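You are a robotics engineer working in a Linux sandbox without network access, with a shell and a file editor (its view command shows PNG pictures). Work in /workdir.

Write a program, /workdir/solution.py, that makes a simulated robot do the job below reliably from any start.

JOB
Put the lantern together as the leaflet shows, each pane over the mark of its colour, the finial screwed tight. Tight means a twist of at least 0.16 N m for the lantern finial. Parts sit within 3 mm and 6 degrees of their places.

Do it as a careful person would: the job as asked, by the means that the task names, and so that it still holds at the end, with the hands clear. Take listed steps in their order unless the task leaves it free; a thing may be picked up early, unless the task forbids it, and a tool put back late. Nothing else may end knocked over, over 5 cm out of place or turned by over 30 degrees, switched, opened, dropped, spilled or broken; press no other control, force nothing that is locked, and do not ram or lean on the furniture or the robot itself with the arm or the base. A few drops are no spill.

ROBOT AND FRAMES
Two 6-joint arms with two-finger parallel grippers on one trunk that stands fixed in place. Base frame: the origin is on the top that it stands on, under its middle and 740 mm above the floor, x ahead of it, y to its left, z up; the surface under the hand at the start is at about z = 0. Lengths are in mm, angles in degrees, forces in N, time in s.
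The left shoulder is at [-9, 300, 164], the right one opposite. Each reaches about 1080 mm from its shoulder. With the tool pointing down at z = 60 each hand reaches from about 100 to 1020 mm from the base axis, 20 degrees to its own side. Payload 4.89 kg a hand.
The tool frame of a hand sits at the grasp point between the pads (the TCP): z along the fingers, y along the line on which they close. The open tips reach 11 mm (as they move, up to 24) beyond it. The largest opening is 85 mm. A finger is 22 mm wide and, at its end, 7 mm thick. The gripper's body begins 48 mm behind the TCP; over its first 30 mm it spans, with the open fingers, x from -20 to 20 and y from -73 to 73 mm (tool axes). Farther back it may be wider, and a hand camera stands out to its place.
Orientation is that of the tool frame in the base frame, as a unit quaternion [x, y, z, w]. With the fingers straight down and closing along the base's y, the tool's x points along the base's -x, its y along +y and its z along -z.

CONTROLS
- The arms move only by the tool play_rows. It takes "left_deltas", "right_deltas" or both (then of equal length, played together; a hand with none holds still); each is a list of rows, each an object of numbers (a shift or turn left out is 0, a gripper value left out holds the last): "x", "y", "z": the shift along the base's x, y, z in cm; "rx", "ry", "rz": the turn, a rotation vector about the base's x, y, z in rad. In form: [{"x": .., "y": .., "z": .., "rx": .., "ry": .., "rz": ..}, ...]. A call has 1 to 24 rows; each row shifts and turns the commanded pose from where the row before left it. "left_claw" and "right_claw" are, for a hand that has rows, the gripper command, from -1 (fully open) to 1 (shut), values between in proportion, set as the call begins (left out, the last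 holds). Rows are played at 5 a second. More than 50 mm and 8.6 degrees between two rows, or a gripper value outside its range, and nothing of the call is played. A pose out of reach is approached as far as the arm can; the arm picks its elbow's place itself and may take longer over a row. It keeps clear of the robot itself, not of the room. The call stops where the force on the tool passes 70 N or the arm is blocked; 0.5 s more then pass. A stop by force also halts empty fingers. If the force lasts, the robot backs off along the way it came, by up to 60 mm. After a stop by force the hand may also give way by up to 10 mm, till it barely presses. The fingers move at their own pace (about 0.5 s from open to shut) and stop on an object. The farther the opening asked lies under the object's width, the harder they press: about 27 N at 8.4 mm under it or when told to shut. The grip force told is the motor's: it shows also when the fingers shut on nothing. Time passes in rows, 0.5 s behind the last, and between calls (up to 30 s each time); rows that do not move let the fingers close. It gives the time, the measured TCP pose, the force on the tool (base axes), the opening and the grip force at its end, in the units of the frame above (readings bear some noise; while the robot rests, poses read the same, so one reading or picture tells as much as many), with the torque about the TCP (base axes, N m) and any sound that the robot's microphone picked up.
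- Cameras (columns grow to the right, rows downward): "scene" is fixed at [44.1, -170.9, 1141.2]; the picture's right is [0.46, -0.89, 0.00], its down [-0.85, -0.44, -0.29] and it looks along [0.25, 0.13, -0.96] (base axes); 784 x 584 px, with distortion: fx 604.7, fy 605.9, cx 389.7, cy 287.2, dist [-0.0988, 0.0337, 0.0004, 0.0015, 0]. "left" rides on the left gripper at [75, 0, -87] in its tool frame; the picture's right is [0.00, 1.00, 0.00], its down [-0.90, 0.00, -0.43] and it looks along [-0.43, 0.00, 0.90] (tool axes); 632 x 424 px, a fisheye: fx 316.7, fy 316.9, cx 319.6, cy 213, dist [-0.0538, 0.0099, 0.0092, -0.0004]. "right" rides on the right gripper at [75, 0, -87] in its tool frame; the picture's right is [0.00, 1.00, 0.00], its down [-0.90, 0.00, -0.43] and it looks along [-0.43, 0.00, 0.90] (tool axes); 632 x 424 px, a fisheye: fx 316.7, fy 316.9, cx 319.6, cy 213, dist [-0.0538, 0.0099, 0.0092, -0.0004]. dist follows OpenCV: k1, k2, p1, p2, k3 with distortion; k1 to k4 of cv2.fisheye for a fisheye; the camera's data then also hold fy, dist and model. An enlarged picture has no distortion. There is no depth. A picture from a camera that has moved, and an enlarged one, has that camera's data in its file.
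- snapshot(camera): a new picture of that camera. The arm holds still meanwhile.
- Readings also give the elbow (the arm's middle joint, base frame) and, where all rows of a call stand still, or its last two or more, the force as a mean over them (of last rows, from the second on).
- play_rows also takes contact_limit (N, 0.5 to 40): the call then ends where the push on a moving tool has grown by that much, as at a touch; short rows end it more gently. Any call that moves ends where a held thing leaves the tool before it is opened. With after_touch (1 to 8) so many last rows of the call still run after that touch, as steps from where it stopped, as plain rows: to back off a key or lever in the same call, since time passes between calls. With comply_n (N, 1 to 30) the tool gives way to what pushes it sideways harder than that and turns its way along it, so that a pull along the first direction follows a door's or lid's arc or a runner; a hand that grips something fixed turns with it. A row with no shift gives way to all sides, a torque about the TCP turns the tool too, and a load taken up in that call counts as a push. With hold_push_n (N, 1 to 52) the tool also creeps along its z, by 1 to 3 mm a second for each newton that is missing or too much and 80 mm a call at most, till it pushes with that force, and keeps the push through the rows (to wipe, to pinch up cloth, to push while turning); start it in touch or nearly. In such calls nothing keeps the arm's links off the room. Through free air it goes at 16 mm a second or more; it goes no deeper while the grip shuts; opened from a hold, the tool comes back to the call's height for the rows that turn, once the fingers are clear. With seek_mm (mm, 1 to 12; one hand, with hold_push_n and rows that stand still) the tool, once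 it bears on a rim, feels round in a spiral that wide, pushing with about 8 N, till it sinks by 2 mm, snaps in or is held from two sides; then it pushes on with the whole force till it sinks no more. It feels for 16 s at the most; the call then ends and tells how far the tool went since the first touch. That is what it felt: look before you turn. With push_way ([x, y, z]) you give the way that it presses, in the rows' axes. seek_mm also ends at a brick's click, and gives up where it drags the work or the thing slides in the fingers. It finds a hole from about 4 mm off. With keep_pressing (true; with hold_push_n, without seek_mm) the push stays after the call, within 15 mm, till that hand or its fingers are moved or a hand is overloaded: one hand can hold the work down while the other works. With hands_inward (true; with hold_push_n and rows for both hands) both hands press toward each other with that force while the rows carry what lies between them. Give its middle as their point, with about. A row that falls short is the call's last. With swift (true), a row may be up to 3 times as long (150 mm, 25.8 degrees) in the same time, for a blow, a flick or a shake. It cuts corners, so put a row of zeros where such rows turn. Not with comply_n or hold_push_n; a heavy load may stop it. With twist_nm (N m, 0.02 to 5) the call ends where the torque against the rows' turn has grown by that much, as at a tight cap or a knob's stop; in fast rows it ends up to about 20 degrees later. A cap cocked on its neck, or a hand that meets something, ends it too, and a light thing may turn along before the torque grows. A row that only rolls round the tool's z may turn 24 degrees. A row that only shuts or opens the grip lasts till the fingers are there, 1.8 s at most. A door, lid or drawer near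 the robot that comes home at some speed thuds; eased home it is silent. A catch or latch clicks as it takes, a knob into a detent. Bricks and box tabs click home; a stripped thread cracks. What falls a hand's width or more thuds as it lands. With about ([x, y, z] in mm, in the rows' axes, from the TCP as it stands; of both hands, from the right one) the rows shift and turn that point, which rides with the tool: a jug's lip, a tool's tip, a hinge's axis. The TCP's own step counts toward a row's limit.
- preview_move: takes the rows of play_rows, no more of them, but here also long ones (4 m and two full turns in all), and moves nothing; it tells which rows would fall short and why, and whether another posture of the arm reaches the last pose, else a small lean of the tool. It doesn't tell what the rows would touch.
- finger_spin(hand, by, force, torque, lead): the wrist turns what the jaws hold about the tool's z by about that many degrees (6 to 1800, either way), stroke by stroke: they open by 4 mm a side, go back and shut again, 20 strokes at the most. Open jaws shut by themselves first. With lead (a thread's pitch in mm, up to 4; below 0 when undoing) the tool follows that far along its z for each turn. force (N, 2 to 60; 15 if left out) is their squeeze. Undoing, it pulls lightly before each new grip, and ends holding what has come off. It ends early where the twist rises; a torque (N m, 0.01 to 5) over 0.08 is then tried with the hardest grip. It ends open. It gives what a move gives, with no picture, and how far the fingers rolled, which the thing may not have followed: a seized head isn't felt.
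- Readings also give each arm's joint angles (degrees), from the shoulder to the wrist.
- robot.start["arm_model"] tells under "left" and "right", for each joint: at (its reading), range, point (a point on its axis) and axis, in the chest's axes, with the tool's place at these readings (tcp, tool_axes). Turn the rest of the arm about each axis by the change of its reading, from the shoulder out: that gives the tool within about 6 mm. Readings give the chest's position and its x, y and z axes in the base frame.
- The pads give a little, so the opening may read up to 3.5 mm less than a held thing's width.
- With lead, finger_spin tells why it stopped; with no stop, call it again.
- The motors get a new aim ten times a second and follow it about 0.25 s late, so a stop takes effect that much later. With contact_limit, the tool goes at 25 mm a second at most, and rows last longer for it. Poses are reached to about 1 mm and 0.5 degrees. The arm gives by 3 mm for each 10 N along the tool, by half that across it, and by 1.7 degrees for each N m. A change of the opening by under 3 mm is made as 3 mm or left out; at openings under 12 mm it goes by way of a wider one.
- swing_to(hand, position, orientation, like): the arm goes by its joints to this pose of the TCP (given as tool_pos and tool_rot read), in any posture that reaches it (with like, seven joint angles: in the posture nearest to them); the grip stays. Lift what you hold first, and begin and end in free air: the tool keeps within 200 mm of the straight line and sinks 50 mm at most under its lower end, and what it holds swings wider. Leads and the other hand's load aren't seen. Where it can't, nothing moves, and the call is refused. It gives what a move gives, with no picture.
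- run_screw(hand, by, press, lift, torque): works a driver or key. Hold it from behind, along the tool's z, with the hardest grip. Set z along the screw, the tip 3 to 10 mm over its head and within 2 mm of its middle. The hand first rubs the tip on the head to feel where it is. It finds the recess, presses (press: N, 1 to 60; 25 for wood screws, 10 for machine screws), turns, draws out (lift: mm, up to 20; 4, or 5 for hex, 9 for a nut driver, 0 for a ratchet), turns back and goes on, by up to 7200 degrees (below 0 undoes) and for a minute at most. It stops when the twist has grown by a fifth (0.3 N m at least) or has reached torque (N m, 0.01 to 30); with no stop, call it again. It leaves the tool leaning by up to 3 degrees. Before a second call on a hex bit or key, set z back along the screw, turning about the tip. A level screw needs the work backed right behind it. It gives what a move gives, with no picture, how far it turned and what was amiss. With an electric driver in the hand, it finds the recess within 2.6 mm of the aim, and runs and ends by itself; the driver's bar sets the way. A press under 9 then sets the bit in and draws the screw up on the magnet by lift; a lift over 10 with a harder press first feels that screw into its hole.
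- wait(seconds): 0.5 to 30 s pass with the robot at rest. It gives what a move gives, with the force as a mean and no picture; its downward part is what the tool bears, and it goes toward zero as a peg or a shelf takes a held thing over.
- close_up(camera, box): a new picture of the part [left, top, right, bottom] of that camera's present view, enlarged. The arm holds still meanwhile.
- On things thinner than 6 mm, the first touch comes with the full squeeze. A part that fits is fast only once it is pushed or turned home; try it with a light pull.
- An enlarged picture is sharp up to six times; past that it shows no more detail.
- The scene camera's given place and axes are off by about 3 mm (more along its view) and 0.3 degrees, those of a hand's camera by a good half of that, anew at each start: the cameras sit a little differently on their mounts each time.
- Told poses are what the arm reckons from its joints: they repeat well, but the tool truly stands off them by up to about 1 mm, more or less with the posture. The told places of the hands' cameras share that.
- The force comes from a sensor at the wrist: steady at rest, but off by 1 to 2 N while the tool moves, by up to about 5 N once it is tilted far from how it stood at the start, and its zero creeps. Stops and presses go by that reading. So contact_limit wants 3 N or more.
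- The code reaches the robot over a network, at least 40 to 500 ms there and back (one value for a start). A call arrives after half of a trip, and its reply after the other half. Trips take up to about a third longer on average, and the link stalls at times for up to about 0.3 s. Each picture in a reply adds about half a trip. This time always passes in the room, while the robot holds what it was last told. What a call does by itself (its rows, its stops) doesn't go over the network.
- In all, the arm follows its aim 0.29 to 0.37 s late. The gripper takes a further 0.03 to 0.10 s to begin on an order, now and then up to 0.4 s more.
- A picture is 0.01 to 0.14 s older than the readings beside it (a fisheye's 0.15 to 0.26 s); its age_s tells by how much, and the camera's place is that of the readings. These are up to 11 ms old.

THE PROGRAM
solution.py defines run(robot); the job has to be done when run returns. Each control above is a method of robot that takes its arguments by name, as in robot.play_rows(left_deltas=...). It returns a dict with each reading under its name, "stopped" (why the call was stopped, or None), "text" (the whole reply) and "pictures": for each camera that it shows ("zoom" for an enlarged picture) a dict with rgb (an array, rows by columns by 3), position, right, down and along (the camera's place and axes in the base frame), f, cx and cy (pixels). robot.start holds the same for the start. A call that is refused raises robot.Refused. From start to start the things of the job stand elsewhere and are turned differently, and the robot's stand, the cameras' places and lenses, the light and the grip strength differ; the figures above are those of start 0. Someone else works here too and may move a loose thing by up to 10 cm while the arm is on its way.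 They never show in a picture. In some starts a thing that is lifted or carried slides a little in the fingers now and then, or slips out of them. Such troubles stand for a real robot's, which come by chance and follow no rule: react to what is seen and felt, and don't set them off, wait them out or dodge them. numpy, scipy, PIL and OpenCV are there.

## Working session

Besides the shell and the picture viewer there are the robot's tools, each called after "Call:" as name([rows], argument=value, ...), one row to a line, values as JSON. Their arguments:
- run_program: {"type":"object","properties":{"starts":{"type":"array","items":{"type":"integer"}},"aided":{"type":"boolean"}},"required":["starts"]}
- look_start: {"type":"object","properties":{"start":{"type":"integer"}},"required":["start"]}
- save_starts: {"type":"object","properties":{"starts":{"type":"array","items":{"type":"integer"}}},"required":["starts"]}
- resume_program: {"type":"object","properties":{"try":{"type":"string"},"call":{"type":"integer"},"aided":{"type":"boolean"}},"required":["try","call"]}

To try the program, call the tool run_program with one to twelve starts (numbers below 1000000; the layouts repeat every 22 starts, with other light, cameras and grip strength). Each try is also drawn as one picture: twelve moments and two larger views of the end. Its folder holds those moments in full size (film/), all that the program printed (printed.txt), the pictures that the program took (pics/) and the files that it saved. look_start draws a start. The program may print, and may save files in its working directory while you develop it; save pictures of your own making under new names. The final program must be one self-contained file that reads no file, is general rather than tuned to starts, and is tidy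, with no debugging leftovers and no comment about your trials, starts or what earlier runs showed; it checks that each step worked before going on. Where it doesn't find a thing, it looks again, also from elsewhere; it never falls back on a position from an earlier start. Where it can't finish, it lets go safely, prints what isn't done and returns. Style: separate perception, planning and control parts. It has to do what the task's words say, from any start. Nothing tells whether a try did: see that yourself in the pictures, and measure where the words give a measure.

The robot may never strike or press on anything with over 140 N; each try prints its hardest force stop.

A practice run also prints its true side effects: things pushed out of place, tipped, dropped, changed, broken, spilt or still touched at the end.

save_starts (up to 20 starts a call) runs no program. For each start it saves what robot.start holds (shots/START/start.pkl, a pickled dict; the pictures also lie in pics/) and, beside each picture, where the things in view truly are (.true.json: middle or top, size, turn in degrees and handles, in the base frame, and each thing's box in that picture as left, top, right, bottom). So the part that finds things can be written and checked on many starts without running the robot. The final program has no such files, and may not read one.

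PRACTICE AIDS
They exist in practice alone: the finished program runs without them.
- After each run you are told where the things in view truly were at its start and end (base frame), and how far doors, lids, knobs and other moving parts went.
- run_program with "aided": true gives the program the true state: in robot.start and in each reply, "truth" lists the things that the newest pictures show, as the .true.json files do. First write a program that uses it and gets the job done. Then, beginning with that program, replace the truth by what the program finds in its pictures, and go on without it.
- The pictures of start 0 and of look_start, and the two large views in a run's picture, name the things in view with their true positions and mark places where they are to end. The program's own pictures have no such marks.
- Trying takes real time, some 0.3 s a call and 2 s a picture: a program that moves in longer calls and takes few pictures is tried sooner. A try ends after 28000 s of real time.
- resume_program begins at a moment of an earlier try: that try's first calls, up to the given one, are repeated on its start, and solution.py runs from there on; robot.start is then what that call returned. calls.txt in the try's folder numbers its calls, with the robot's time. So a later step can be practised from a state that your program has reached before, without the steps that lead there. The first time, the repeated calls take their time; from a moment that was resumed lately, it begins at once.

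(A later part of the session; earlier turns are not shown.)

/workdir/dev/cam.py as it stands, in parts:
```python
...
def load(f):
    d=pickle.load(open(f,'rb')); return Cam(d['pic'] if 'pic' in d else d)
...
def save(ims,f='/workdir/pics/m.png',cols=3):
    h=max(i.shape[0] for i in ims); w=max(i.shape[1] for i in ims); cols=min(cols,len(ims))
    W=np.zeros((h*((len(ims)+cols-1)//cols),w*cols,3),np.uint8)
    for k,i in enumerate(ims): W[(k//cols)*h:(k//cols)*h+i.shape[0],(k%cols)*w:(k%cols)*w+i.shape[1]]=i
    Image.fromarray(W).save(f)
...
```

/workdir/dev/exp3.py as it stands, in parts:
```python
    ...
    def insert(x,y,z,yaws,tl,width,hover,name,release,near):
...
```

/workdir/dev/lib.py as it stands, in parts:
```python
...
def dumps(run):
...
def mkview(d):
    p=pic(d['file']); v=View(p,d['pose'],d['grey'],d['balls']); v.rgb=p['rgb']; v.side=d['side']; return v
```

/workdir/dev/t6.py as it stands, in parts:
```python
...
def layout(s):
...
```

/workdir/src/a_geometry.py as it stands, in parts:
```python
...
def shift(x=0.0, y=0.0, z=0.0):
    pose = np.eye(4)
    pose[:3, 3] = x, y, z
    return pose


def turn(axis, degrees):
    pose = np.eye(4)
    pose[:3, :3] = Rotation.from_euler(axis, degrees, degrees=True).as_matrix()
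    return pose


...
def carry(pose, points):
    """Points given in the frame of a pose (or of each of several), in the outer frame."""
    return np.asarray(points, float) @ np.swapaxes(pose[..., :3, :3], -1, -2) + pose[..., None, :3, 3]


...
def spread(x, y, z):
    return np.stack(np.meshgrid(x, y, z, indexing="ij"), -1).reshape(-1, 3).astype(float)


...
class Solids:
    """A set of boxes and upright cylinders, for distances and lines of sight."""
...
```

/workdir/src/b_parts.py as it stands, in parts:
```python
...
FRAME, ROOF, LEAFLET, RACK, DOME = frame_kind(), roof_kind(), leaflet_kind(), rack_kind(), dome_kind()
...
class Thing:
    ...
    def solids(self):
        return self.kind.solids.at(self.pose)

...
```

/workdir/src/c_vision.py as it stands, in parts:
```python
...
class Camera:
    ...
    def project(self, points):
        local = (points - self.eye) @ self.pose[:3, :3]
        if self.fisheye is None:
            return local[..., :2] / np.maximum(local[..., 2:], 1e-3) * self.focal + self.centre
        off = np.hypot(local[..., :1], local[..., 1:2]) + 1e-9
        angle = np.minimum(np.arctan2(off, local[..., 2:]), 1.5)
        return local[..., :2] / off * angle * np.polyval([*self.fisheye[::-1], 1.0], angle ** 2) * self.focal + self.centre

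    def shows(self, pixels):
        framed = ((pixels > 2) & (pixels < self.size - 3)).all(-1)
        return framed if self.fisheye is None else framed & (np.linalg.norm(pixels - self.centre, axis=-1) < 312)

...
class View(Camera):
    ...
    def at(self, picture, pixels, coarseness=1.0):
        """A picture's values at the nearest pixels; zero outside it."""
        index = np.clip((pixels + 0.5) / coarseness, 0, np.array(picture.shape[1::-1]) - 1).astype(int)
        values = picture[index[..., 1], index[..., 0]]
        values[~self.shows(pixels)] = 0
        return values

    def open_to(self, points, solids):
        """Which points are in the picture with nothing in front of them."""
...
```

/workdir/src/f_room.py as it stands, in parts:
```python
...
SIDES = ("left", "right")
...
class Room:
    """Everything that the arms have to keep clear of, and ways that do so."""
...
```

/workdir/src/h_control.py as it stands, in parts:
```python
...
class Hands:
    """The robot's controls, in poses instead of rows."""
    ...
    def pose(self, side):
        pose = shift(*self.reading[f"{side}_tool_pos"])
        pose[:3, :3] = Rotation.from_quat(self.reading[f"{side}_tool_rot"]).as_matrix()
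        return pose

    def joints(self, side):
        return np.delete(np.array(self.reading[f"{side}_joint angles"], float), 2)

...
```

Call:
run_program(starts=[36,37,38,39,40,41,42,43], aided=true)

```text
start 36: the program ran to its end; ended at 83 s after 36 calls; force stops 0; side effects: none; picture: runs/030_start36/film.png
truly, at the start (base frame, mm): lantern frame middle [203.0, -9.0, 58.0], turned 1.0 degrees; lantern pane middle [222.0, -212.0, 58.0], turned -19.0 degrees; lantern pane middle [188.0, 168.0, 58.0], turned -22.0 degrees; lantern roof middle [328.0, 397.0, 61.0], turned -94.0 degrees; lantern pane middle [170.0, 124.0, 58.0], turned -22.0 degrees; lantern pane middle [238.0, -167.0, 58.0], turned -19.0 degrees; lantern candle middle [204.0, -411.0, 36.0], turned -81.0 degrees; lantern pane middle [206.0, 213.0, 58.0], turned -22.0 degrees; lantern pane middle [206.0, -257.0, 58.0], turned -19.0 degrees; lantern pane middle [224.0, 257.0, 58.0], turned -22.0 degrees; candle cup middle [337.0, -337.0, 15.0], turned 133.0 degrees; lantern dome middle [527.0, -378.0, 17.0], turned 96.0 degrees; lantern pane middle [190.0, -303.0, 58.0], turned -19.0 degrees; lantern finial middle [422.0, -150.0, 13.0], turned 55.0 degrees; leaflet middle [578.0, -85.0, 133.0], turned -86.0 degrees; pane holder middle [214.0, -235.0, 14.0], turned -109.0 degrees
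truly, at the end (base frame, mm): lantern frame middle [203.0, -9.0, 58.0], turned 1.0 degrees; lantern pane middle [222.0, -212.0, 58.0], turned -19.0 degrees; lantern pane middle [188.0, 168.0, 58.0], turned -22.0 degrees; lantern roof middle [328.0, 397.0, 61.0], turned -94.0 degrees; lantern pane middle [170.0, 124.0, 58.0], turned -22.0 degrees; lantern pane middle [238.0, -167.0, 58.0], turned -19.0 degrees; lantern candle middle [204.0, -411.0, 36.0], turned -81.0 degrees; lantern pane middle [206.0, 213.0, 58.0], turned -22.0 degrees; lantern pane middle [206.0, -257.0, 58.0], turned -19.0 degrees; lantern pane middle [224.0, 257.0, 58.0], turned -22.0 degrees; candle cup middle [337.0, -337.0, 15.0], turned 133.0 degrees; lantern dome middle [527.0, -378.0, 17.0], turned 96.0 degrees; lantern pane middle [190.0, -303.0, 58.0], turned -19.0 degrees; lantern finial middle [422.0, -150.0, 13.0], turned 55.0 degrees; pane holder middle [197.0, 191.0, 14.0], turned -112.0 degrees; leaflet middle [578.0, -85.0, 133.0], turned -86.0 degrees

start 37: the program ran to its end; ended at 86 s after 35 calls; force stops 0; side effects: none; picture: runs/030_start37/film.png
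truly, at the start (base frame, mm): lantern frame middle [350.0, -89.0, 58.0], turned -61.0 degrees; lantern pane middle [221.0, -293.0, 58.0], turned 3.0 degrees; lantern pane middle [149.0, -14.0, 58.0], turned 3.0 degrees; lantern roof middle [252.0, 408.0, 61.0], turned -31.0 degrees; lantern pane middle [152.0, -62.0, 58.0], turned 3.0 degrees; lantern pane middle [218.0, -245.0, 58.0], turned 3.0 degrees; lantern candle middle [380.0, -342.0, 36.0], turned 100.0 degrees; lantern pane middle [147.0, 34.0, 58.0], turned 3.0 degrees; lantern pane middle [224.0, -341.0, 58.0], turned 3.0 degrees; lantern pane middle [144.0, 82.0, 58.0], turned 3.0 degrees; candle cup middle [301.0, -551.0, 15.0], turned 111.0 degrees; lantern dome middle [380.0, -254.0, 17.0], turned 11.0 degrees; lantern pane middle [226.0, -389.0, 58.0], turned 3.0 degrees; lantern finial middle [350.0, -487.0, 13.0], turned 172.0 degrees; leaflet middle [583.0, -186.0, 133.0], turned -86.0 degrees; pane holder middle [148.0, 10.0, 14.0], turned -87.0 degrees
truly, at the end (base frame, mm): lantern frame middle [350.0, -89.0, 58.0], turned -61.0 degrees; lantern pane middle [221.0, -293.0, 58.0], turned 3.0 degrees; lantern pane middle [149.0, -14.0, 58.0], turned 3.0 degrees; lantern roof middle [252.0, 408.0, 61.0], turned -31.0 degrees; lantern pane middle [152.0, -62.0, 58.0], turned 3.0 degrees; lantern pane middle [218.0, -245.0, 58.0], turned 3.0 degrees; lantern candle middle [380.0, -342.0, 36.0], turned 100.0 degrees; lantern pane middle [147.0, 34.0, 58.0], turned 3.0 degrees; lantern pane middle [224.0, -341.0, 58.0], turned 3.0 degrees; lantern pane middle [144.0, 82.0, 58.0], turned 3.0 degrees; candle cup middle [301.0, -551.0, 15.0], turned 111.0 degrees; lantern dome middle [380.0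, -254.0, 17.0], turned 11.0 degrees; lantern pane middle [226.0, -389.0, 58.0], turned 3.0 degrees; lantern finial middle [350.0, -487.0, 13.0], turned 172.0 degrees; leaflet middle [583.0, -186.0, 133.0], turned -86.0 degrees; pane holder middle [222.0, -317.0, 14.0], turned -87.0 degrees

start 38: the program ran to its end; ended at 82 s after 36 calls; force stops 0; side effects: none; picture: runs/030_start38/film.png
truly, at the start (base frame, mm): lantern frame middle [223.0, 18.0, 58.0], turned -88.0 degrees; lantern pane middle [334.0, -149.0, 58.0], turned -1.0 degrees; lantern pane middle [384.0, 178.0, 58.0], turned -7.0 degrees; lantern roof middle [213.0, 363.0, 61.0], turned 73.0 degrees; lantern pane middle [378.0, 131.0, 58.0], turned -7.0 degrees; lantern pane middle [335.0, -101.0, 58.0], turned -1.0 degrees; lantern candle middle [150.0, -108.0, 36.0], turned 52.0 degrees; lantern pane middle [390.0, 226.0, 58.0], turned -7.0 degrees; lantern pane middle [333.0, -197.0, 58.0], turned -1.0 degrees; lantern pane middle [396.0, 273.0, 58.0], turned -7.0 degrees; candle cup middle [117.0, -257.0, 15.0], turned 72.0 degrees; lantern dome middle [323.0, -572.0, 17.0], turned -174.0 degrees; lantern pane middle [332.0, -245.0, 58.0], turned -1.0 degrees; lantern finial middle [306.0, -428.0, 13.0], turned -59.0 degrees; leaflet middle [641.0, 27.0, 133.0], turned -86.0 degrees; pane holder middle [334.0, -173.0, 14.0], turned -91.0 degrees
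truly, at the end (base frame, mm): lantern frame middle [223.0, 18.0, 58.0], turned -88.0 degrees; lantern pane middle [334.0, -149.0, 58.0], turned -1.0 degrees; lantern pane middle [384.0, 178.0, 58.0], turned -7.0 degrees; lantern roof middle [213.0, 363.0, 61.0], turned 73.0 degrees; lantern pane middle [378.0, 131.0, 58.0], turned -7.0 degrees; lantern pane middle [335.0, -101.0, 58.0], turned -1.0 degrees; lantern candle middle [150.0, -108.0, 36.0], turned 52.0 degrees; lantern pane middle [390.0, 226.0, 58.0], turned -7.0 degrees; lantern pane middle [333.0, -197.0, 58.0], turned -1.0 degrees; lantern pane middle [396.0, 273.0, 58.0], turned -7.0 degrees; candle cup middle [117.0, -257.0, 15.0], turned 72.0 degrees; lantern dome middle [323.0, -572.0, 17.0], turned -174.0 degrees; lantern pane middle [332.0, -245.0, 58.0], turned -1.0 degrees; lantern finial middle [306.0, -428.0, 13.0], turned -59.0 degrees; pane holder middle [334.0, -173.0, 14.0], turned -91.0 degrees; pane holder middle [387.0, 202.0, 14.0], turned -97.0 degrees

start 39: the program ran to its end; ended at 92 s after 35 calls; force stops 0; side effects: none; picture: runs/030_start39/film.png
truly, at the start (base frame, mm): lantern frame middle [356.0, 42.0, 58.0], turned -104.0 degrees; lantern pane middle [169.0, -168.0, 58.0], turned 33.0 degrees; lantern pane middle [267.0, 260.0, 58.0], turned -20.0 degrees; lantern roof middle [360.0, 551.0, 61.0], turned -178.0 degrees; lantern pane middle [251.0, 215.0, 58.0], turned -20.0 degrees; lantern pane middle [143.0, -128.0, 58.0], turned 33.0 degrees; lantern candle middle [327.0, -257.0, 36.0], turned -23.0 degrees; lantern pane middle [283.0, 305.0, 58.0], turned -20.0 degrees; lantern pane middle [195.0, -209.0, 58.0], turned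 33.0 degrees; lantern pane middle [299.0, 350.0, 58.0], turned -20.0 degrees; candle cup middle [196.0, -355.0, 15.0], turned 158.0 degrees; lantern dome middle [355.0, -461.0, 17.0], turned 172.0 degrees; lantern pane middle [221.0, -249.0, 58.0], turned 33.0 degrees; lantern finial middle [334.0, -345.0, 13.0], turned -37.0 degrees; leaflet middle [574.0, -59.0, 133.0], turned -92.0 degrees
truly, at the end (base frame, mm): lantern frame middle [356.0, 42.0, 58.0], turned -104.0 degrees; lantern pane middle [169.0, -168.0, 58.0], turned 33.0 degrees; lantern pane middle [267.0, 260.0, 58.0], turned -20.0 degrees; lantern roof middle [360.0, 551.0, 61.0], turned -178.0 degrees; lantern pane middle [251.0, 215.0, 58.0], turned -20.0 degrees; lantern pane middle [143.0, -128.0, 58.0], turned 33.0 degrees; lantern candle middle [327.0, -257.0, 36.0], turned -23.0 degrees; lantern pane middle [283.0, 305.0, 58.0], turned -20.0 degrees; lantern pane middle [195.0, -209.0, 58.0], turned 33.0 degrees; lantern pane middle [299.0, 350.0, 58.0], turned -20.0 degrees; candle cup middle [196.0, -355.0, 15.0], turned 158.0 degrees; lantern dome middle [355.0, -461.0, 17.0], turned 172.0 degrees; lantern pane middle [221.0, -249.0, 58.0], turned 33.0 degrees; lantern finial middle [334.0, -345.0, 13.0], turned -37.0 degrees; pane holder middle [182.0, -189.0, 14.0], turned -57.0 degrees; pane holder middle [275.0, 283.0, 14.0], turned -110.0 degrees

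start 40: the program ran to its end; ended at 87 s after 36 calls; force stops 0; side effects: none; picture: runs/030_start40/film.png
truly, at the start (base frame, mm): lantern frame middle [324.0, -61.0, 58.0], turned 23.0 degrees; lantern pane middle [264.0, -255.0, 58.0], turned 8.0 degrees; lantern pane middle [369.0, 146.0, 58.0], turned -29.0 degrees; lantern roof middle [318.0, 424.0, 61.0], turned 76.0 degrees; lantern pane middle [346.0, 104.0, 58.0], turned -29.0 degrees; lantern pane middle [257.0, -207.0, 58.0], turned 8.0 degrees; lantern candle middle [279.0, -425.0, 36.0], turned -174.0 degrees; lantern pane middle [392.0, 188.0, 58.0], turned -29.0 degrees; lantern pane middle [271.0, -302.0, 58.0], turned 8.0 degrees; lantern pane middle [416.0, 230.0, 58.0], turned -29.0 degrees; candle cup middle [416.0, -220.0, 15.0], turned -97.0 degrees; lantern dome middle [232.0, -557.0, 17.0], turned -168.0 degrees; lantern pane middle [277.0, -350.0, 58.0], turned 8.0 degrees; lantern finial middle [117.0, -210.0, 13.0], turned 141.0 degrees; leaflet middle [596.0, -155.0, 133.0], turned -86.0 degrees; pane holder middle [381.0, 167.0, 14.0], turned -119.0 degrees
truly, at the end (base frame, mm): lantern frame middle [324.0, -61.0, 58.0], turned 23.0 degrees; lantern pane middle [264.0, -255.0, 58.0], turned 8.0 degrees; lantern pane middle [369.0, 146.0, 58.0], turned -29.0 degrees; lantern roof middle [318.0, 424.0, 61.0], turned 76.0 degrees; lantern pane middle [346.0, 104.0, 58.0], turned -29.0 degrees; lantern pane middle [257.0, -207.0, 58.0], turned 8.0 degrees; lantern candle middle [279.0, -425.0, 36.0], turned -174.0 degrees; lantern pane middle [392.0, 188.0, 58.0], turned -29.0 degrees; lantern pane middle [271.0, -302.0, 58.0], turned 8.0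 degrees; lantern pane middle [416.0, 230.0, 58.0], turned -29.0 degrees; candle cup middle [416.0, -220.0, 15.0], turned -97.0 degrees; lantern dome middle [232.0, -557.0, 17.0], turned -168.0 degrees; lantern pane middle [277.0, -350.0, 58.0], turned 8.0 degrees; lantern finial middle [117.0, -210.0, 13.0], turned 141.0 degrees; pane holder middle [381.0, 167.0, 14.0], turned -119.0 degrees; leaflet middle [596.0, -155.0, 133.0], turned -86.0 degrees

start 41: the program ran to its end; ended at 80 s after 34 calls; force stops 0; side effects: none; picture: runs/030_start41/film.png
truly, at the start (base frame, mm): lantern frame middle [336.0, 207.0, 58.0], turned -109.0 degrees; lantern pane middle [173.0, -16.0, 58.0], turned -34.0 degrees; lantern pane middle [387.0, 399.0, 58.0], turned 37.0 degrees; lantern roof middle [220.0, 687.0, 61.0], turned -71.0 degrees; lantern pane middle [416.0, 360.0, 58.0], turned 37.0 degrees; lantern pane middle [200.0, 24.0, 58.0], turned -34.0 degrees; lantern candle middle [360.0, 22.0, 36.0], turned -94.0 degrees; lantern pane middle [359.0, 437.0, 58.0], turned 37.0 degrees; lantern pane middle [147.0, -56.0, 58.0], turned -34.0 degrees; lantern pane middle [330.0, 475.0, 58.0], turned 37.0 degrees; candle cup middle [375.0, -86.0, 15.0], turned 26.0 degrees; lantern dome middle [312.0, -192.0, 17.0], turned 53.0 degrees; lantern pane middle [120.0, -96.0, 58.0], turned -34.0 degrees; lantern finial middle [267.0, -297.0, 13.0], turned -33.0 degrees; leaflet middle [613.0, 167.0, 133.0], turned -84.0 degrees; pane holder middle [160.0, -36.0, 14.0], turned -124.0 degrees
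truly, at the end (base frame, mm): lantern frame middle [336.0, 207.0, 58.0], turned -109.0 degrees; lantern pane middle [173.0, -16.0, 58.0], turned -34.0 degrees; lantern pane middle [387.0, 399.0, 58.0], turned 37.0 degrees; lantern roof middle [220.0, 687.0, 61.0], turned -71.0 degrees; lantern pane middle [416.0, 360.0, 58.0], turned 37.0 degrees; lantern pane middle [200.0, 24.0, 58.0], turned -34.0 degrees; lantern candle middle [360.0, 22.0, 36.0], turned -94.0 degrees; lantern pane middle [359.0, 437.0, 58.0], turned 37.0 degrees; lantern pane middle [147.0, -56.0, 58.0], turned -34.0 degrees; lantern pane middle [330.0, 475.0, 58.0], turned 37.0 degrees; candle cup middle [375.0, -86.0, 15.0], turned 26.0 degrees; lantern dome middle [312.0, -192.0, 17.0], turned 53.0 degrees; lantern pane middle [120.0, -96.0, 58.0], turned -34.0 degrees; lantern finial middle [267.0, -297.0, 13.0], turned -33.0 degrees; pane holder middle [160.0, -36.0, 14.0], turned -124.0 degrees

start 42: the program ran to its end; ended at 81 s after 35 calls; force stops 0; side effects: none; picture: runs/030_start42/film.png
truly, at the start (base frame, mm): lantern frame middle [238.0, 114.0, 58.0], turned 76.0 degrees; lantern pane middle [307.0, -137.0, 58.0], turned 18.0 degrees; lantern pane middle [256.0, 328.0, 58.0], turned 14.0 degrees; lantern roof middle [311.0, 629.0, 61.0], turned -99.0 degrees; lantern pane middle [267.0, 281.0, 58.0], turned 14.0 degrees; lantern pane middle [292.0, -91.0, 58.0], turned 18.0 degrees; lantern candle middle [185.0, -287.0, 36.0], turned -93.0 degrees; lantern pane middle [245.0, 375.0, 58.0], turned 14.0 degrees; lantern pane middle [322.0, -182.0, 58.0], turned 18.0 degrees; lantern pane middle [233.0, 421.0, 58.0], turned 14.0 degrees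; candle cup middle [106.0, -255.0, 15.0], turned -161.0 degrees; lantern dome middle [274.0, -377.0, 17.0], turned 142.0 degrees; lantern pane middle [337.0, -228.0, 58.0], turned 18.0 degrees; lantern finial middle [450.0, -117.0, 13.0], turned 177.0 degrees; leaflet middle [625.0, 198.0, 133.0], turned -97.0 degrees; pane holder middle [315.0, -160.0, 14.0], turned -72.0 degrees
truly, at the end (base frame, mm): lantern frame middle [238.0, 114.0, 58.0], turned 76.0 degrees; lantern pane middle [307.0, -137.0, 58.0], turned 18.0 degrees; lantern pane middle [256.0, 328.0, 58.0], turned 14.0 degrees; lantern roof middle [311.0, 629.0, 61.0], turned -99.0 degrees; lantern pane middle [267.0, 281.0, 58.0], turned 14.0 degrees; lantern pane middle [292.0, -91.0, 58.0], turned 18.0 degrees; lantern candle middle [185.0, -287.0, 36.0], turned -93.0 degrees; lantern pane middle [245.0, 375.0, 58.0], turned 14.0 degrees; lantern pane middle [322.0, -182.0, 58.0], turned 18.0 degrees; lantern pane middle [233.0, 421.0, 58.0], turned 14.0 degrees; candle cup middle [106.0, -255.0, 15.0], turned -161.0 degrees; lantern dome middle [274.0, -377.0, 17.0], turned 142.0 degrees; lantern pane middle [337.0, -228.0, 58.0], turned 18.0 degrees; lantern finial middle [450.0, -117.0, 13.0], turned 177.0 degrees; pane holder middle [315.0, -160.0, 14.0], turned -72.0 degrees; pane holder middle [250.0, 351.0, 14.0], turned -76.0 degrees

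start 43: the program ran to its end; ended at 84 s after 35 calls; force stops 0; side effects: none; picture: runs/030_start43/film.png
truly, at the start (base frame, mm): lantern frame middle [270.0, -104.0, 58.0], turned -145.0 degrees; lantern pane middle [299.0, -299.0, 58.0], turned -3.0 degrees; lantern pane middle [319.0, 131.0, 58.0], turned -8.0 degrees; lantern roof middle [230.0, 420.0, 61.0], turned -166.0 degrees; lantern pane middle [313.0, 83.0, 58.0], turned -8.0 degrees; lantern pane middle [302.0, -251.0, 58.0], turned -3.0 degrees; lantern candle middle [385.0, -318.0, 36.0], turned 23.0 degrees; lantern pane middle [325.0, 178.0, 58.0], turned -8.0 degrees; lantern pane middle [297.0, -347.0, 58.0], turned -3.0 degrees; lantern pane middle [332.0, 226.0, 58.0], turned -8.0 degrees; candle cup middle [205.0, -316.0, 15.0], turned 27.0 degrees; lantern dome middle [323.0, -615.0, 17.0], turned -71.0 degrees; lantern pane middle [294.0, -395.0, 58.0], turned -3.0 degrees; lantern finial middle [280.0, -471.0, 13.0], turned -6.0 degrees; leaflet middle [559.0, -208.0, 133.0], turned -83.0 degrees; pane holder middle [322.0, 155.0, 14.0], turned -98.0 degrees
truly, at the end (base frame, mm): lantern frame middle [270.0, -104.0, 58.0], turned -145.0 degrees; lantern pane middle [299.0, -299.0, 58.0], turned -3.0 degrees; lantern pane middle [319.0, 131.0, 58.0], turned -8.0 degrees; lantern roof middle [230.0, 420.0, 61.0], turned -166.0 degrees; lantern pane middle [313.0, 83.0, 58.0], turned -8.0 degrees; lantern pane middle [302.0, -251.0, 58.0], turned -3.0 degrees; lantern candle middle [385.0, -318.0, 36.0], turned 23.0 degrees; lantern pane middle [325.0, 178.0, 58.0], turned -8.0 degrees; lantern pane middle [297.0, -347.0, 58.0], turned -3.0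 degrees; lantern pane middle [332.0, 226.0, 58.0], turned -8.0 degrees; candle cup middle [205.0, -316.0, 15.0], turned 27.0 degrees; lantern dome middle [323.0, -615.0, 17.0], turned -71.0 degrees; lantern pane middle [294.0, -395.0, 58.0], turned -3.0 degrees; lantern finial middle [280.0, -471.0, 13.0], turned -6.0 degrees; leaflet middle [559.0, -208.0, 133.0], turned -83.0 degrees; pane holder middle [322.0, 155.0, 14.0], turned -98.0 degrees
```

```bash
cd /workdir && python3 - <<'E'
import pickle,sys
sys.path.insert(0,'dev')
from lib import *
np.set_printoptions(suppress=True,linewidth=200,precision=0)
for n in [51, 73, 95, 117, 139, 161, 54, 76, 98, 120, 142, 164, 48, 70, 92, 114, 56, 78, 100, 122]:
    s=pickle.load(open(f'shots/{n}/start.pkl','rb'))
    class R: start=s
    h=Hands(R); room=Room(s)
    out=f'{n:2d} L{n%22:2d} '
    for side in SIDES:
        q=h.joints(side); q2=room.arms[side].joints(h.pose(side))
        out+=f'{side} {q} tcp{h.pose(side)[:3,3]} {"ODD" if not np.abs(q-q2).max()<3 else ""} | '
    print(out)
E
cat dev/t6.py | head -40
```

```text
51 L 7 left [ -6. -46. 119.  73.  90.  -6.] tcp[241. 304. 334.]  | right [40.  6. 87. 94. 90. 40.] tcp[388.  27. 320.]  | 
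73 L 7 left [ -9. -49. 122.  73.  90.  -9.] tcp[233. 311. 313.]  | right [ 33.  12.  87. 100.  90.  33.] tcp[475.   5. 272.]  | 
95 L 7 left [ -2. -42. 118.  75.  90.  -2.] tcp[256. 292. 336.]  | right [ 34.  14.  87. 102.  90.  34.] tcp[475.  18. 256.]  | 
117 L 7 left [ -6. -48. 127.  78.  90.  -6.] tcp[241. 304. 284.]  | right [ 35.  15.  84. 100.  90.  35.] tcp[474.  30. 269.]  | 
139 L 7 left [-10. -48. 115.  68.  90. -10.] tcp[229. 314. 356.]  | right [34. 14. 85. 99. 90. 34.] tcp[474.  23. 272.]  | 
161 L 7 left [ -1. -42. 123.  80.  90.  -1.] tcp[261. 289. 300.]  | right [39. 20. 70. 90. 90. 39.] tcp[467.  85. 322.]  | 
54 L10 left [165. -92.  80. -12.  90. 165.] tcp[420. 654. 290.] ODD | right [35. 14. 78. 92. 90. 35.] tcp[474.  29. 318.]  | 
76 L10 left [ -5. -47. 124.  78.  90.  -5.] tcp[244. 302. 297.]  | right [36. 15. 79. 94. 90. 35.] tcp[473.  39. 302.]  | 
98 L10 left [ -5. -48. 130.  83.  90.  -5.] tcp[246. 301. 258.]  | right [38. 18. 78. 97. 90. 38.] tcp[470.  70. 279.]  | 
120 L10 left [ -5. -48. 130.  82.  90.  -5.] tcp[244. 303. 264.]  | right [33. 13. 85. 98. 90. 33.] tcp[475.  13. 282.]  | 
142 L10 left [ -5. -48. 130.  82.  90.  -5.] tcp[245. 302. 261.]  | right [43. 10. 86. 96. 90. 43.] tcp[383.  64. 298.]  | 
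164 L10 left [-16. -52. 118.  66.  90. -16.] tcp[214. 324. 343.]  | right [39.  6. 86. 92. 90. 39.] tcp[388.  22. 334.]  | 
48 L 4 left [26. 18. 80. 98. 90. 26.] tcp[560.  30. 269.]  | right [-22. -14. 111.  97.  90. -22.] tcp[ 468. -442.  284.]  | 
70 L 4 left [ 32.  12.  88. 100.  90.  32.] tcp[475.   0. 268.]  | right [-16. -10. 109.  99.  90. -16.] tcp[ 492. -406.  281.]  | 
92 L 4 left [20. 11. 83. 94. 90. 20.] tcp[553.  95. 311.]  | right [-62.  51.  33.  84.  90. -62.] tcp[  566. -1077.   234.]  | 
114 L 4 left [26. 18. 69. 87. 90. 26.] tcp[560.  30. 348.]  | right [-62.  50.  33.  84.  90. -62.] tcp[  566. -1077.   234.]  | 
56 L12 left [30. 22. 67. 89. 90. 30.] tcp[561. -20. 322.]  | right [-44. -39. 116.  76.  90. -44.] tcp[ 306. -471.  343.]  | 
78 L12 left [37. 17. 81. 99. 90. 37.] tcp[472. -54. 270.]  | right [-39.  -3.  94.  92.  90. -39.] tcp[ 510. -615.  336.]  | 
100 L12 left [40.  7. 82. 89. 90. 40.] tcp[387. -33. 352.]  | right [-41. -28. 119.  91.  90. -41.] tcp[ 367. -512.  289.]  | 
122 L12 left [40. 20. 65. 85. 90. 39.] tcp[466. -88. 353.]  | right [-34. -10. 100.  90.  90. -34.] tcp[ 483. -541.  339.]  | 
exec(open('/workdir/dev/lib.py').read())
LAY=json.load(open('/workdir/dev/layouts.json'))
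KN={'frame':FRAME,'roof':ROOF,'holder':RACK,'leaflet':LEAFLET,'cup':CUP,'candle':CANDLE,'dome':DOME,'finial':FINIAL,'pane':PANES['red']}
def layout(s):
    L=[list(t) for t in LAY[str(s%22)]]
    if s%22==1 and not any(t[0]=='dome' for t in L): L.append(['dome',[38,-544,17],0])
    out=[]
    for n,c,y in L:
        if n=='holder' or any(t.kind is KN[n] and np.hypot(*(t.middle()[:2]-c[:2]))<20 for t in out): continue
        P=shift(c[0],c[1],12 if n=='pane' else 0)@turn('z',y)
        if n=='finial': P=P@FINIAL.resting(90)
        out.append(Thing(KN[n],P))
    panes=[t for t in out if t.kind is KN['pane']]; fr=[t for t in out if t.kind is FRAME][0]
    for sg in (-1,1):
        g=sorted([p for p in panes if (p.pose[1,3]-fr.pose[1,3])*sg>0],key=lambda p:p.pose[1,3])
        assert len(g)==4,(s,len(g))
        out.append(Thing(RACK,shift(*np.mean([p.pose[:2,3] for p in g],0),0)@turn('z',heading(g[0].pose))))
        for p,c in zip(g[::int(sg)],('red','blue','green','yellow') if sg>0 else ('yellow','red','blue','green')): p.kind=PANES[c]
    return out

if __name__=='__main__':
  for s in range(1,11):
    st=pickle.load(open(f'/workdir/shots/{s}/start.pkl','rb')); R=Room(st); T=layout(s)
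    for side in SIDES:
        f=sorted(glob.glob(f'/workdir/runs/020_start{s}/pics/*_{side}.png'))[1]; p=pic(f)
        balls=[]
        for sd in SIDES:
            q=R.posture(sd,st[sd+'_joint angles'][0],400,450); q[3]-=25; q[5]=q[0]; c,r=R.arms[sd].balls(q,hand_balls(85)); balls.append(np.c_[c,r])
        g=table_grey(p); v=View(p,None,g,np.vstack(balls)); line=f'{s} {side[0]} {g.astype(int)} '
        order=[LEAFLET,FRAME,ROOF,RACK,DOME,CANDLE,FINIAL,CUP]
        for k in order:
            scr=together([R.trunk]+[t.solids() for t in T if t.kind in order[:order.index(k)] or ('pane' in t.kind.name and order.index(k)>3)])
            hh=sorted(hints(v,k,scr),key=lambda h:-h[0]); pts=np.array([h[1] for h in hh]); val=[h[0] for h in hh]; hit=[]
            for t in T:
                if t.kind is k:
                    c=carry(t.pose,np.vstack(list(k.paint.values()))).mean(0)
                    if not v.open_to(c[None],scr)[0]: hit.append('hid'); continue
                    d=np.linalg.norm(v.project(pts)-v.project(c),axis=1)/v.scale(c) if len(pts) else np.array([999])
                    hit.append(f'#{d.argmin()}:{d.min():.0f}/{val[d.argmin()]:.2f}' if d.min()<k.size[0]*.5+5 else 'MISS')
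            line+=f"{k.name[:3]}[{len(pts)}]{','.join(hit)} "
```

```bash
cd /workdir && cat > dev/t9.py <<'E'
exec(open('/workdir/dev/t6.py').read().split("if __name__")[0])
RUNS={int(r.split('start')[1]):r for r in sorted(glob.glob('/workdir/runs/027_*')+glob.glob('/workdir/runs/028_*')+glob.glob('/workdir/runs/030_*')+glob.glob('/workdir/runs/031_*'))}
def views(s):
    D=dumps(RUNS[s]); out=[]
    for n,d in D.items():
        v=mkview(d); v.n=n; v.d=d; out.append(v)
    return out
E
cat > /tmp/a.py <<'E'
exec(open('/workdir/dev/t9.py').read())
ims=[]
for s in (22,25,30,33,38,41):
    V=views(s)
    for k in (0,3):
        v=V[k]; im=v.rgb.copy()
        if k==0:
          for b in v.balls:
            c=v.project(b[:3]); d=np.linalg.norm(b[:3]-v.eye)
            if v.shows(c[None])[0] or d<200: cv2.circle(im,tuple(int(x) for x in c),int(317*np.arcsin(b[3]/d)),(0,255,0),1)
        ims.append(im)
rows=[np.hstack(ims[i:i+3]) for i in range(0,12,3)]
Image.fromarray(np.vstack(rows)).save('/workdir/pics/m.png')
E
python3 /tmp/a.py
```

```text
(no output)
```

View /workdir/pics/m.png

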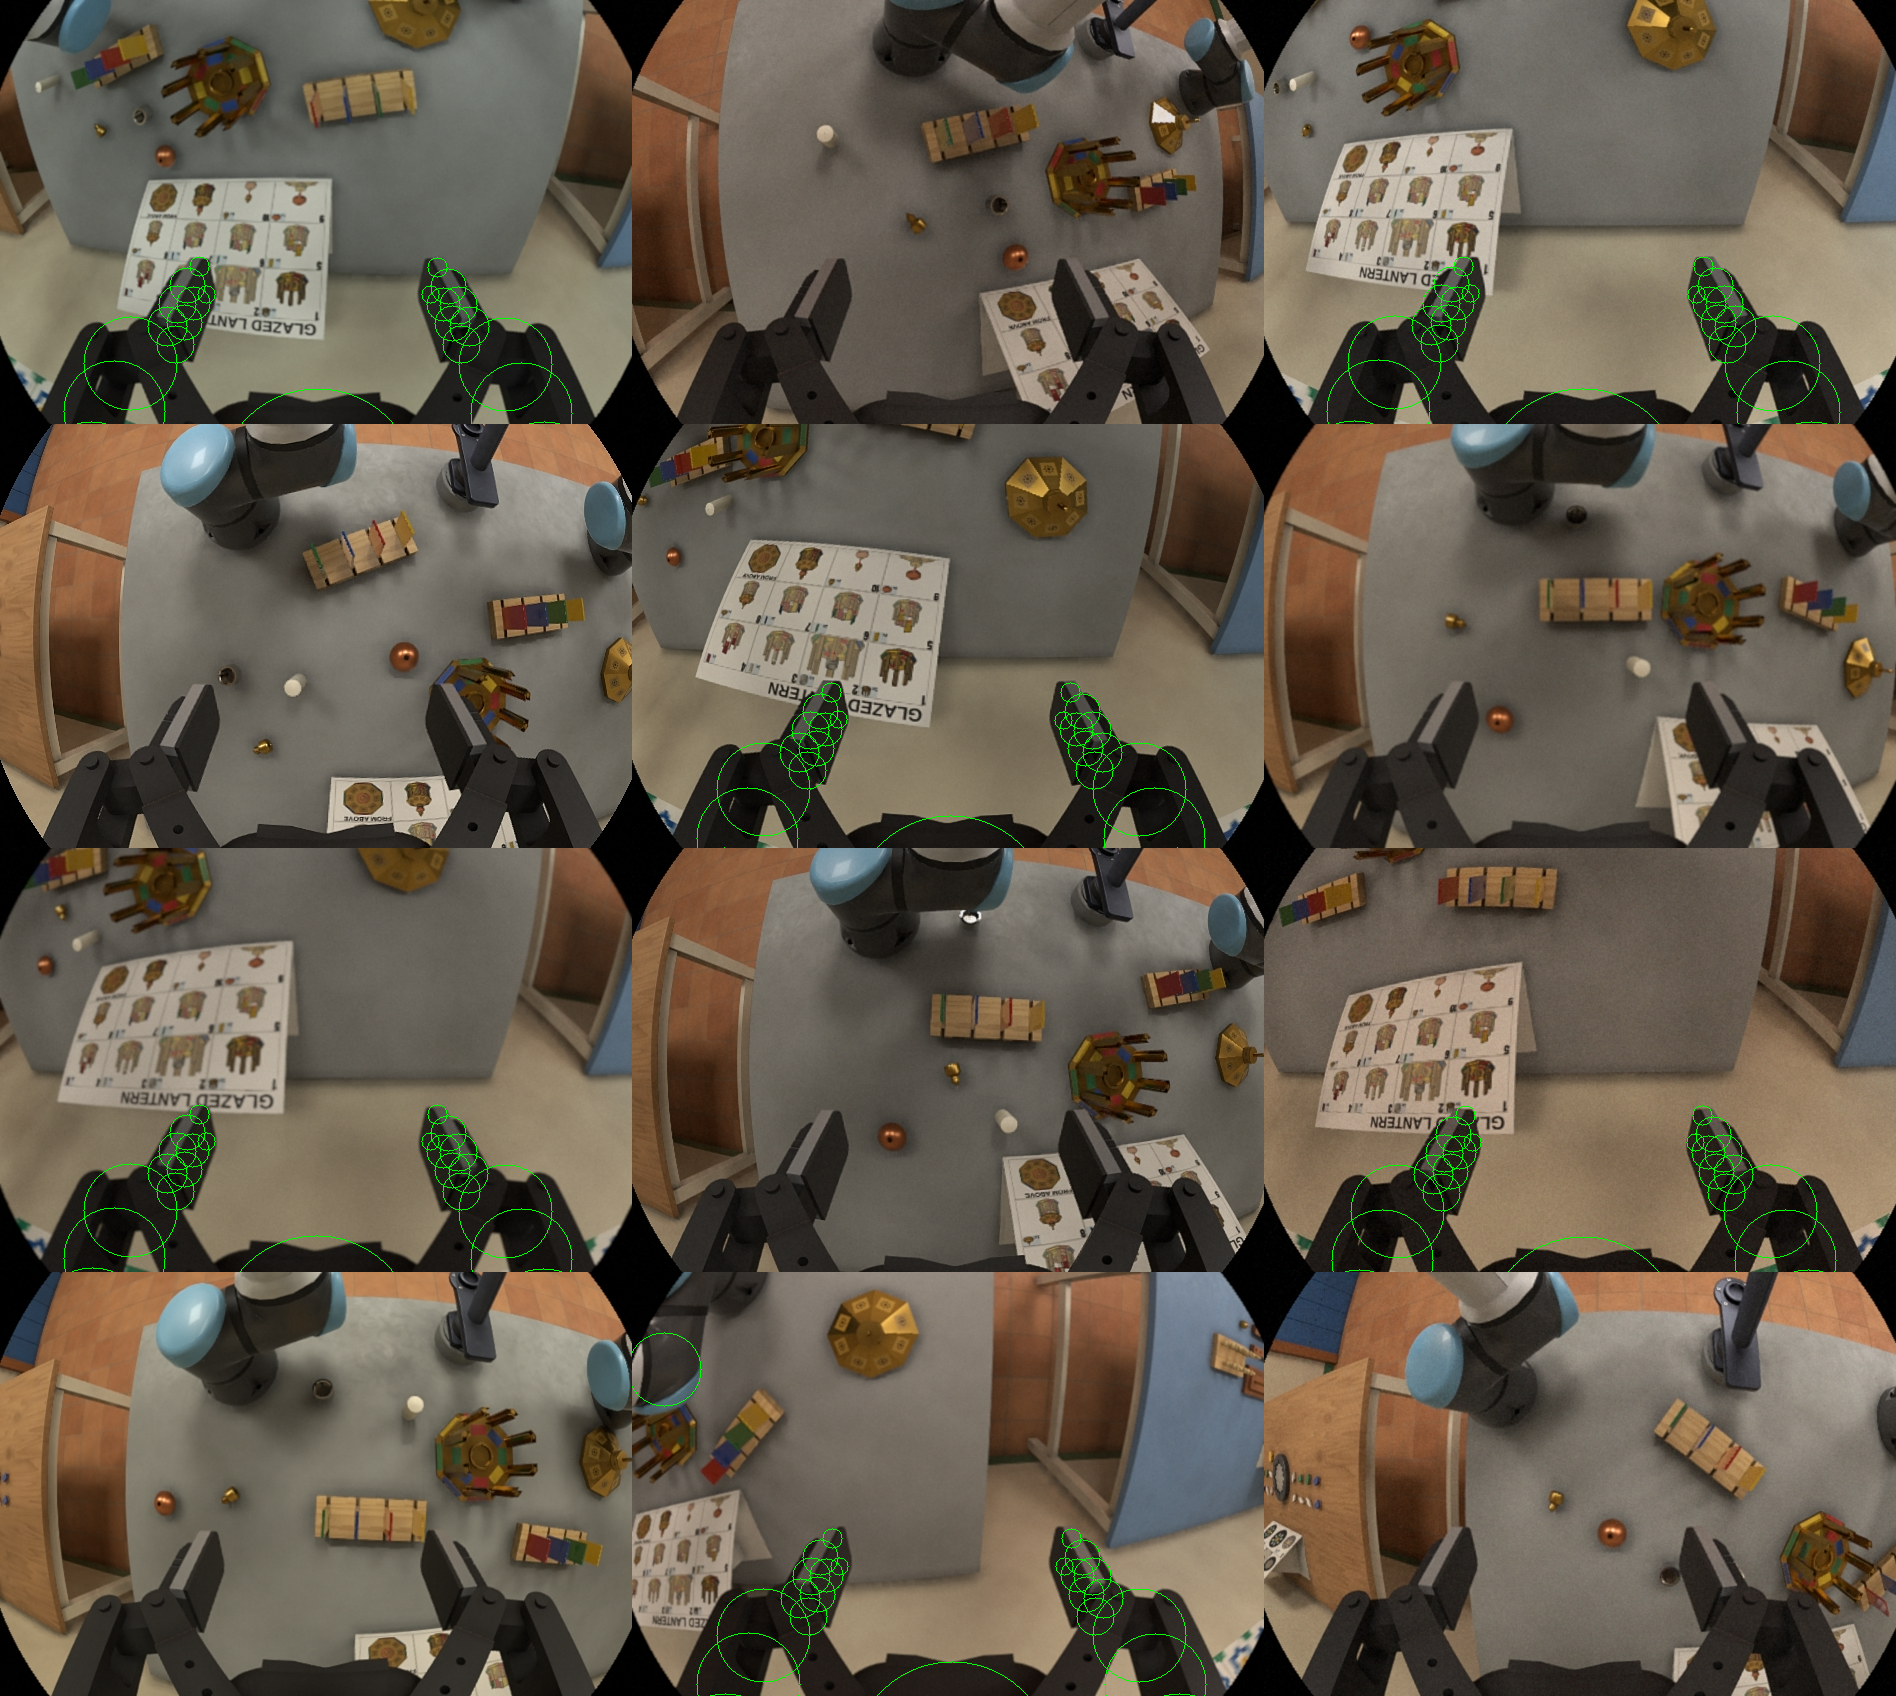

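```bash
cd /workdir && cat > /tmp/a.py <<'E'
exec(open('/workdir/dev/t9.py').read())
np.set_printoptions(suppress=True,linewidth=200,precision=2)
for s in RUNS:
    V=views(s); T=layout(s)
    if not V: continue
    L=[t for t in T if t.kind is LEAFLET][0]
    # truth yaw -> model yaw
    line=f'{s} '
    for side in SIDES:
        a=[];w=[];tb=[]
        for v in V:
            if v.side!=side: continue
            pts=carry(L.pose,carry(shift(0,-96,0)@turn('x',63.2),spread(np.arange(-190,190,8),np.arange(20,280,8),[0])))
            a.append(v.at(v.hsv,v.project(pts[v.open_to(pts,Solids())])))
            pts=spread([790],np.arange(-700,700,20),np.arange(30,200,20))
            w.append(v.at(v.hsv,v.project(pts[v.open_to(pts,L.solids())])))
            pts=spread(np.arange(100,700,20),np.arange(-700,700,20),[0])
            tb.append(v.at(v.hsv,v.project(pts[v.open_to(pts,L.solids())])))
        a=np.vstack(a); w=np.vstack(w); tb=np.vstack(tb); a=a[a[:,2]>np.median(a[:,2])]
        line+=f"| paper s{np.percentile(a[:,1],[50,90])} v{np.percentile(a[:,2],[10,50])} wall s{np.percentile(w[:,1],[10,50])} v{np.percentile(w[:,2],[50,90])} tab v{np.percentile(tb[:,2],[50,90])}"
    print(line)
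E
python3 /tmp/a.py
```

```text
22 | paper s[0.04 0.05] v[0.72 0.75] wall s[0.15 0.17] v[0.54 0.61] tab v[0.42 0.5 ]| paper s[0.03 0.04] v[0.73 0.78] wall s[0.16 0.18] v[0.58 0.63] tab v[0.43 0.51]
23 | paper s[0.02 0.03] v[0.65 0.68] wall s[0.15 0.17] v[0.52 0.55] tab v[0.37 0.43]| paper s[0.02 0.04] v[0.64 0.69] wall s[0.15 0.17] v[0.5  0.58] tab v[0.37 0.43]
24 | paper s[0.03 0.04] v[0.61 0.67] wall s[0.16 0.18] v[0.51 0.56] tab v[0.37 0.45]| paper s[0.03 0.05] v[0.73 0.77] wall s[0.14 0.17] v[0.6  0.64] tab v[0.43 0.54]
25 | paper s[0.04 0.05] v[0.63 0.66] wall s[0.15 0.17] v[0.5  0.54] tab v[0.37 0.44]| paper s[0.04 0.05] v[0.65 0.68] wall s[0.16 0.18] v[0.48 0.53] tab v[0.38 0.43]
26 | paper s[0.03 0.05] v[0.6  0.66] wall s[0.15 0.17] v[0.51 0.58] tab v[0.36 0.44]| paper s[0.02 0.04] v[0.78 0.84] wall s[0.15 0.17] v[0.66 0.71] tab v[0.47 0.57]
27 | paper s[0.03 0.04] v[0.69 0.74] wall s[0.15 0.17] v[0.52 0.62] tab v[0.4  0.49]| paper s[0.02 0.03] v[0.72 0.75] wall s[0.16 0.18] v[0.52 0.58] tab v[0.41 0.49]
28 | paper s[0.01 0.02] v[0.73 0.78] wall s[0.13 0.16] v[0.59 0.64] tab v[0.43 0.53]| paper s[0.02 0.04] v[0.66 0.71] wall s[0.17 0.19] v[0.51 0.56] tab v[0.39 0.46]
30 | paper s[0.02 0.03] v[0.69 0.72] wall s[0.15 0.16] v[0.54 0.59] tab v[0.39 0.47]| paper s[0.02 0.04] v[0.68 0.71] wall s[0.16 0.18] v[0.52 0.58] tab v[0.4  0.48]
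31 | paper s[0.03 0.03] v[0.72 0.75] wall s[0.15 0.17] v[0.53 0.58] tab v[0.4  0.47]| paper s[0.03 0.04] v[0.66 0.7 ] wall s[0.16 0.18] v[0.47 0.55] tab v[0.39 0.45]
32 | paper s[0.03 0.04] v[0.62 0.68] wall s[0.15 0.18] v[0.48 0.53] tab v[0.37 0.43]| paper s[0.03 0.05] v[0.58 0.62] wall s[0.15 0.18] v[0.42 0.53] tab v[0.32 0.41]
33 | paper s[0.03 0.04] v[0.67 0.71] wall s[0.15 0.17] v[0.53 0.58] tab v[0.4  0.49]| paper s[0.03 0.04] v[0.68 0.72] wall s[0.16 0.18] v[0.52 0.57] tab v[0.39 0.47]
34 | paper s[0.03 0.04] v[0.63 0.67] wall s[0.14 0.16] v[0.52 0.56] tab v[0.38 0.46]| paper s[0.03 0.05] v[0.69 0.75] wall s[0.12 0.16] v[0.59 0.7 ] tab v[0.43 0.53]
35 | paper s[0.03 0.04] v[0.73 0.77] wall s[0.15 0.16] v[0.61 0.65] tab v[0.43 0.52]| paper s[0.03 0.04] v[0.68 0.71] wall s[0.14 0.18] v[0.55 0.62] tab v[0.4  0.49]
36 | paper s[0.04 0.05] v[0.61 0.64] wall s[0.16 0.17] v[0.5  0.54] tab v[0.36 0.43]| paper s[0.04 0.05] v[0.61 0.64] wall s[0.16 0.19] v[0.46 0.51] tab v[0.36 0.42]
37 | paper s[0.03 0.05] v[0.66 0.72] wall s[0.16 0.17] v[0.54 0.6 ] tab v[0.39 0.45]| paper s[0.03 0.04] v[0.68 0.72] wall s[0.15 0.18] v[0.51 0.56] tab v[0.4  0.48]
38 | paper s[0.03 0.04] v[0.66 0.7 ] wall s[0.14 0.17] v[0.51 0.55] tab v[0.37 0.43]| paper s[0.03 0.04] v[0.66 0.69] wall s[0.16 0.18] v[0.5  0.55] tab v[0.39 0.44]
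39 | paper s[0.03 0.05] v[0.66 0.73] wall s[0.15 0.16] v[0.55 0.6 ] tab v[0.41 0.51]| paper s[0.04 0.04] v[0.72 0.76] wall s[0.14 0.18] v[0.57 0.62] tab v[0.41 0.49]
40 | paper s[0.03 0.03] v[0.66 0.69] wall s[0.14 0.15] v[0.52 0.56] tab v[0.39 0.46]| paper s[0.02 0.03] v[0.66 0.7 ] wall s[0.15 0.18] v[0.5  0.59] tab v[0.38 0.45]
41 | paper s[0.03 0.05] v[0.72 0.79] wall s[0.15 0.2 ] v[0.63 0.71] tab v[0.47 0.56]| paper s[0.04 0.06] v[0.68 0.75] wall s[0.16 0.2 ] v[0.53 0.6 ] tab v[0.44 0.53]
42 | paper s[0.03 0.04] v[0.68 0.72] wall s[0.16 0.19] v[0.53 0.57] tab v[0.39 0.46]| paper s[0.03 0.04] v[0.7  0.75] wall s[0.15 0.18] v[0.51 0.58] tab v[0.41 0.47]
43 | paper s[0.02 0.03] v[0.72 0.76] wall s[0.14 0.16] v[0.59 0.63] tab v[0.43 0.51]| paper s[0.02 0.03] v[0.73 0.78] wall s[0.14 0.17] v[0.56 0.64] tab v[0.43 0.51]
```

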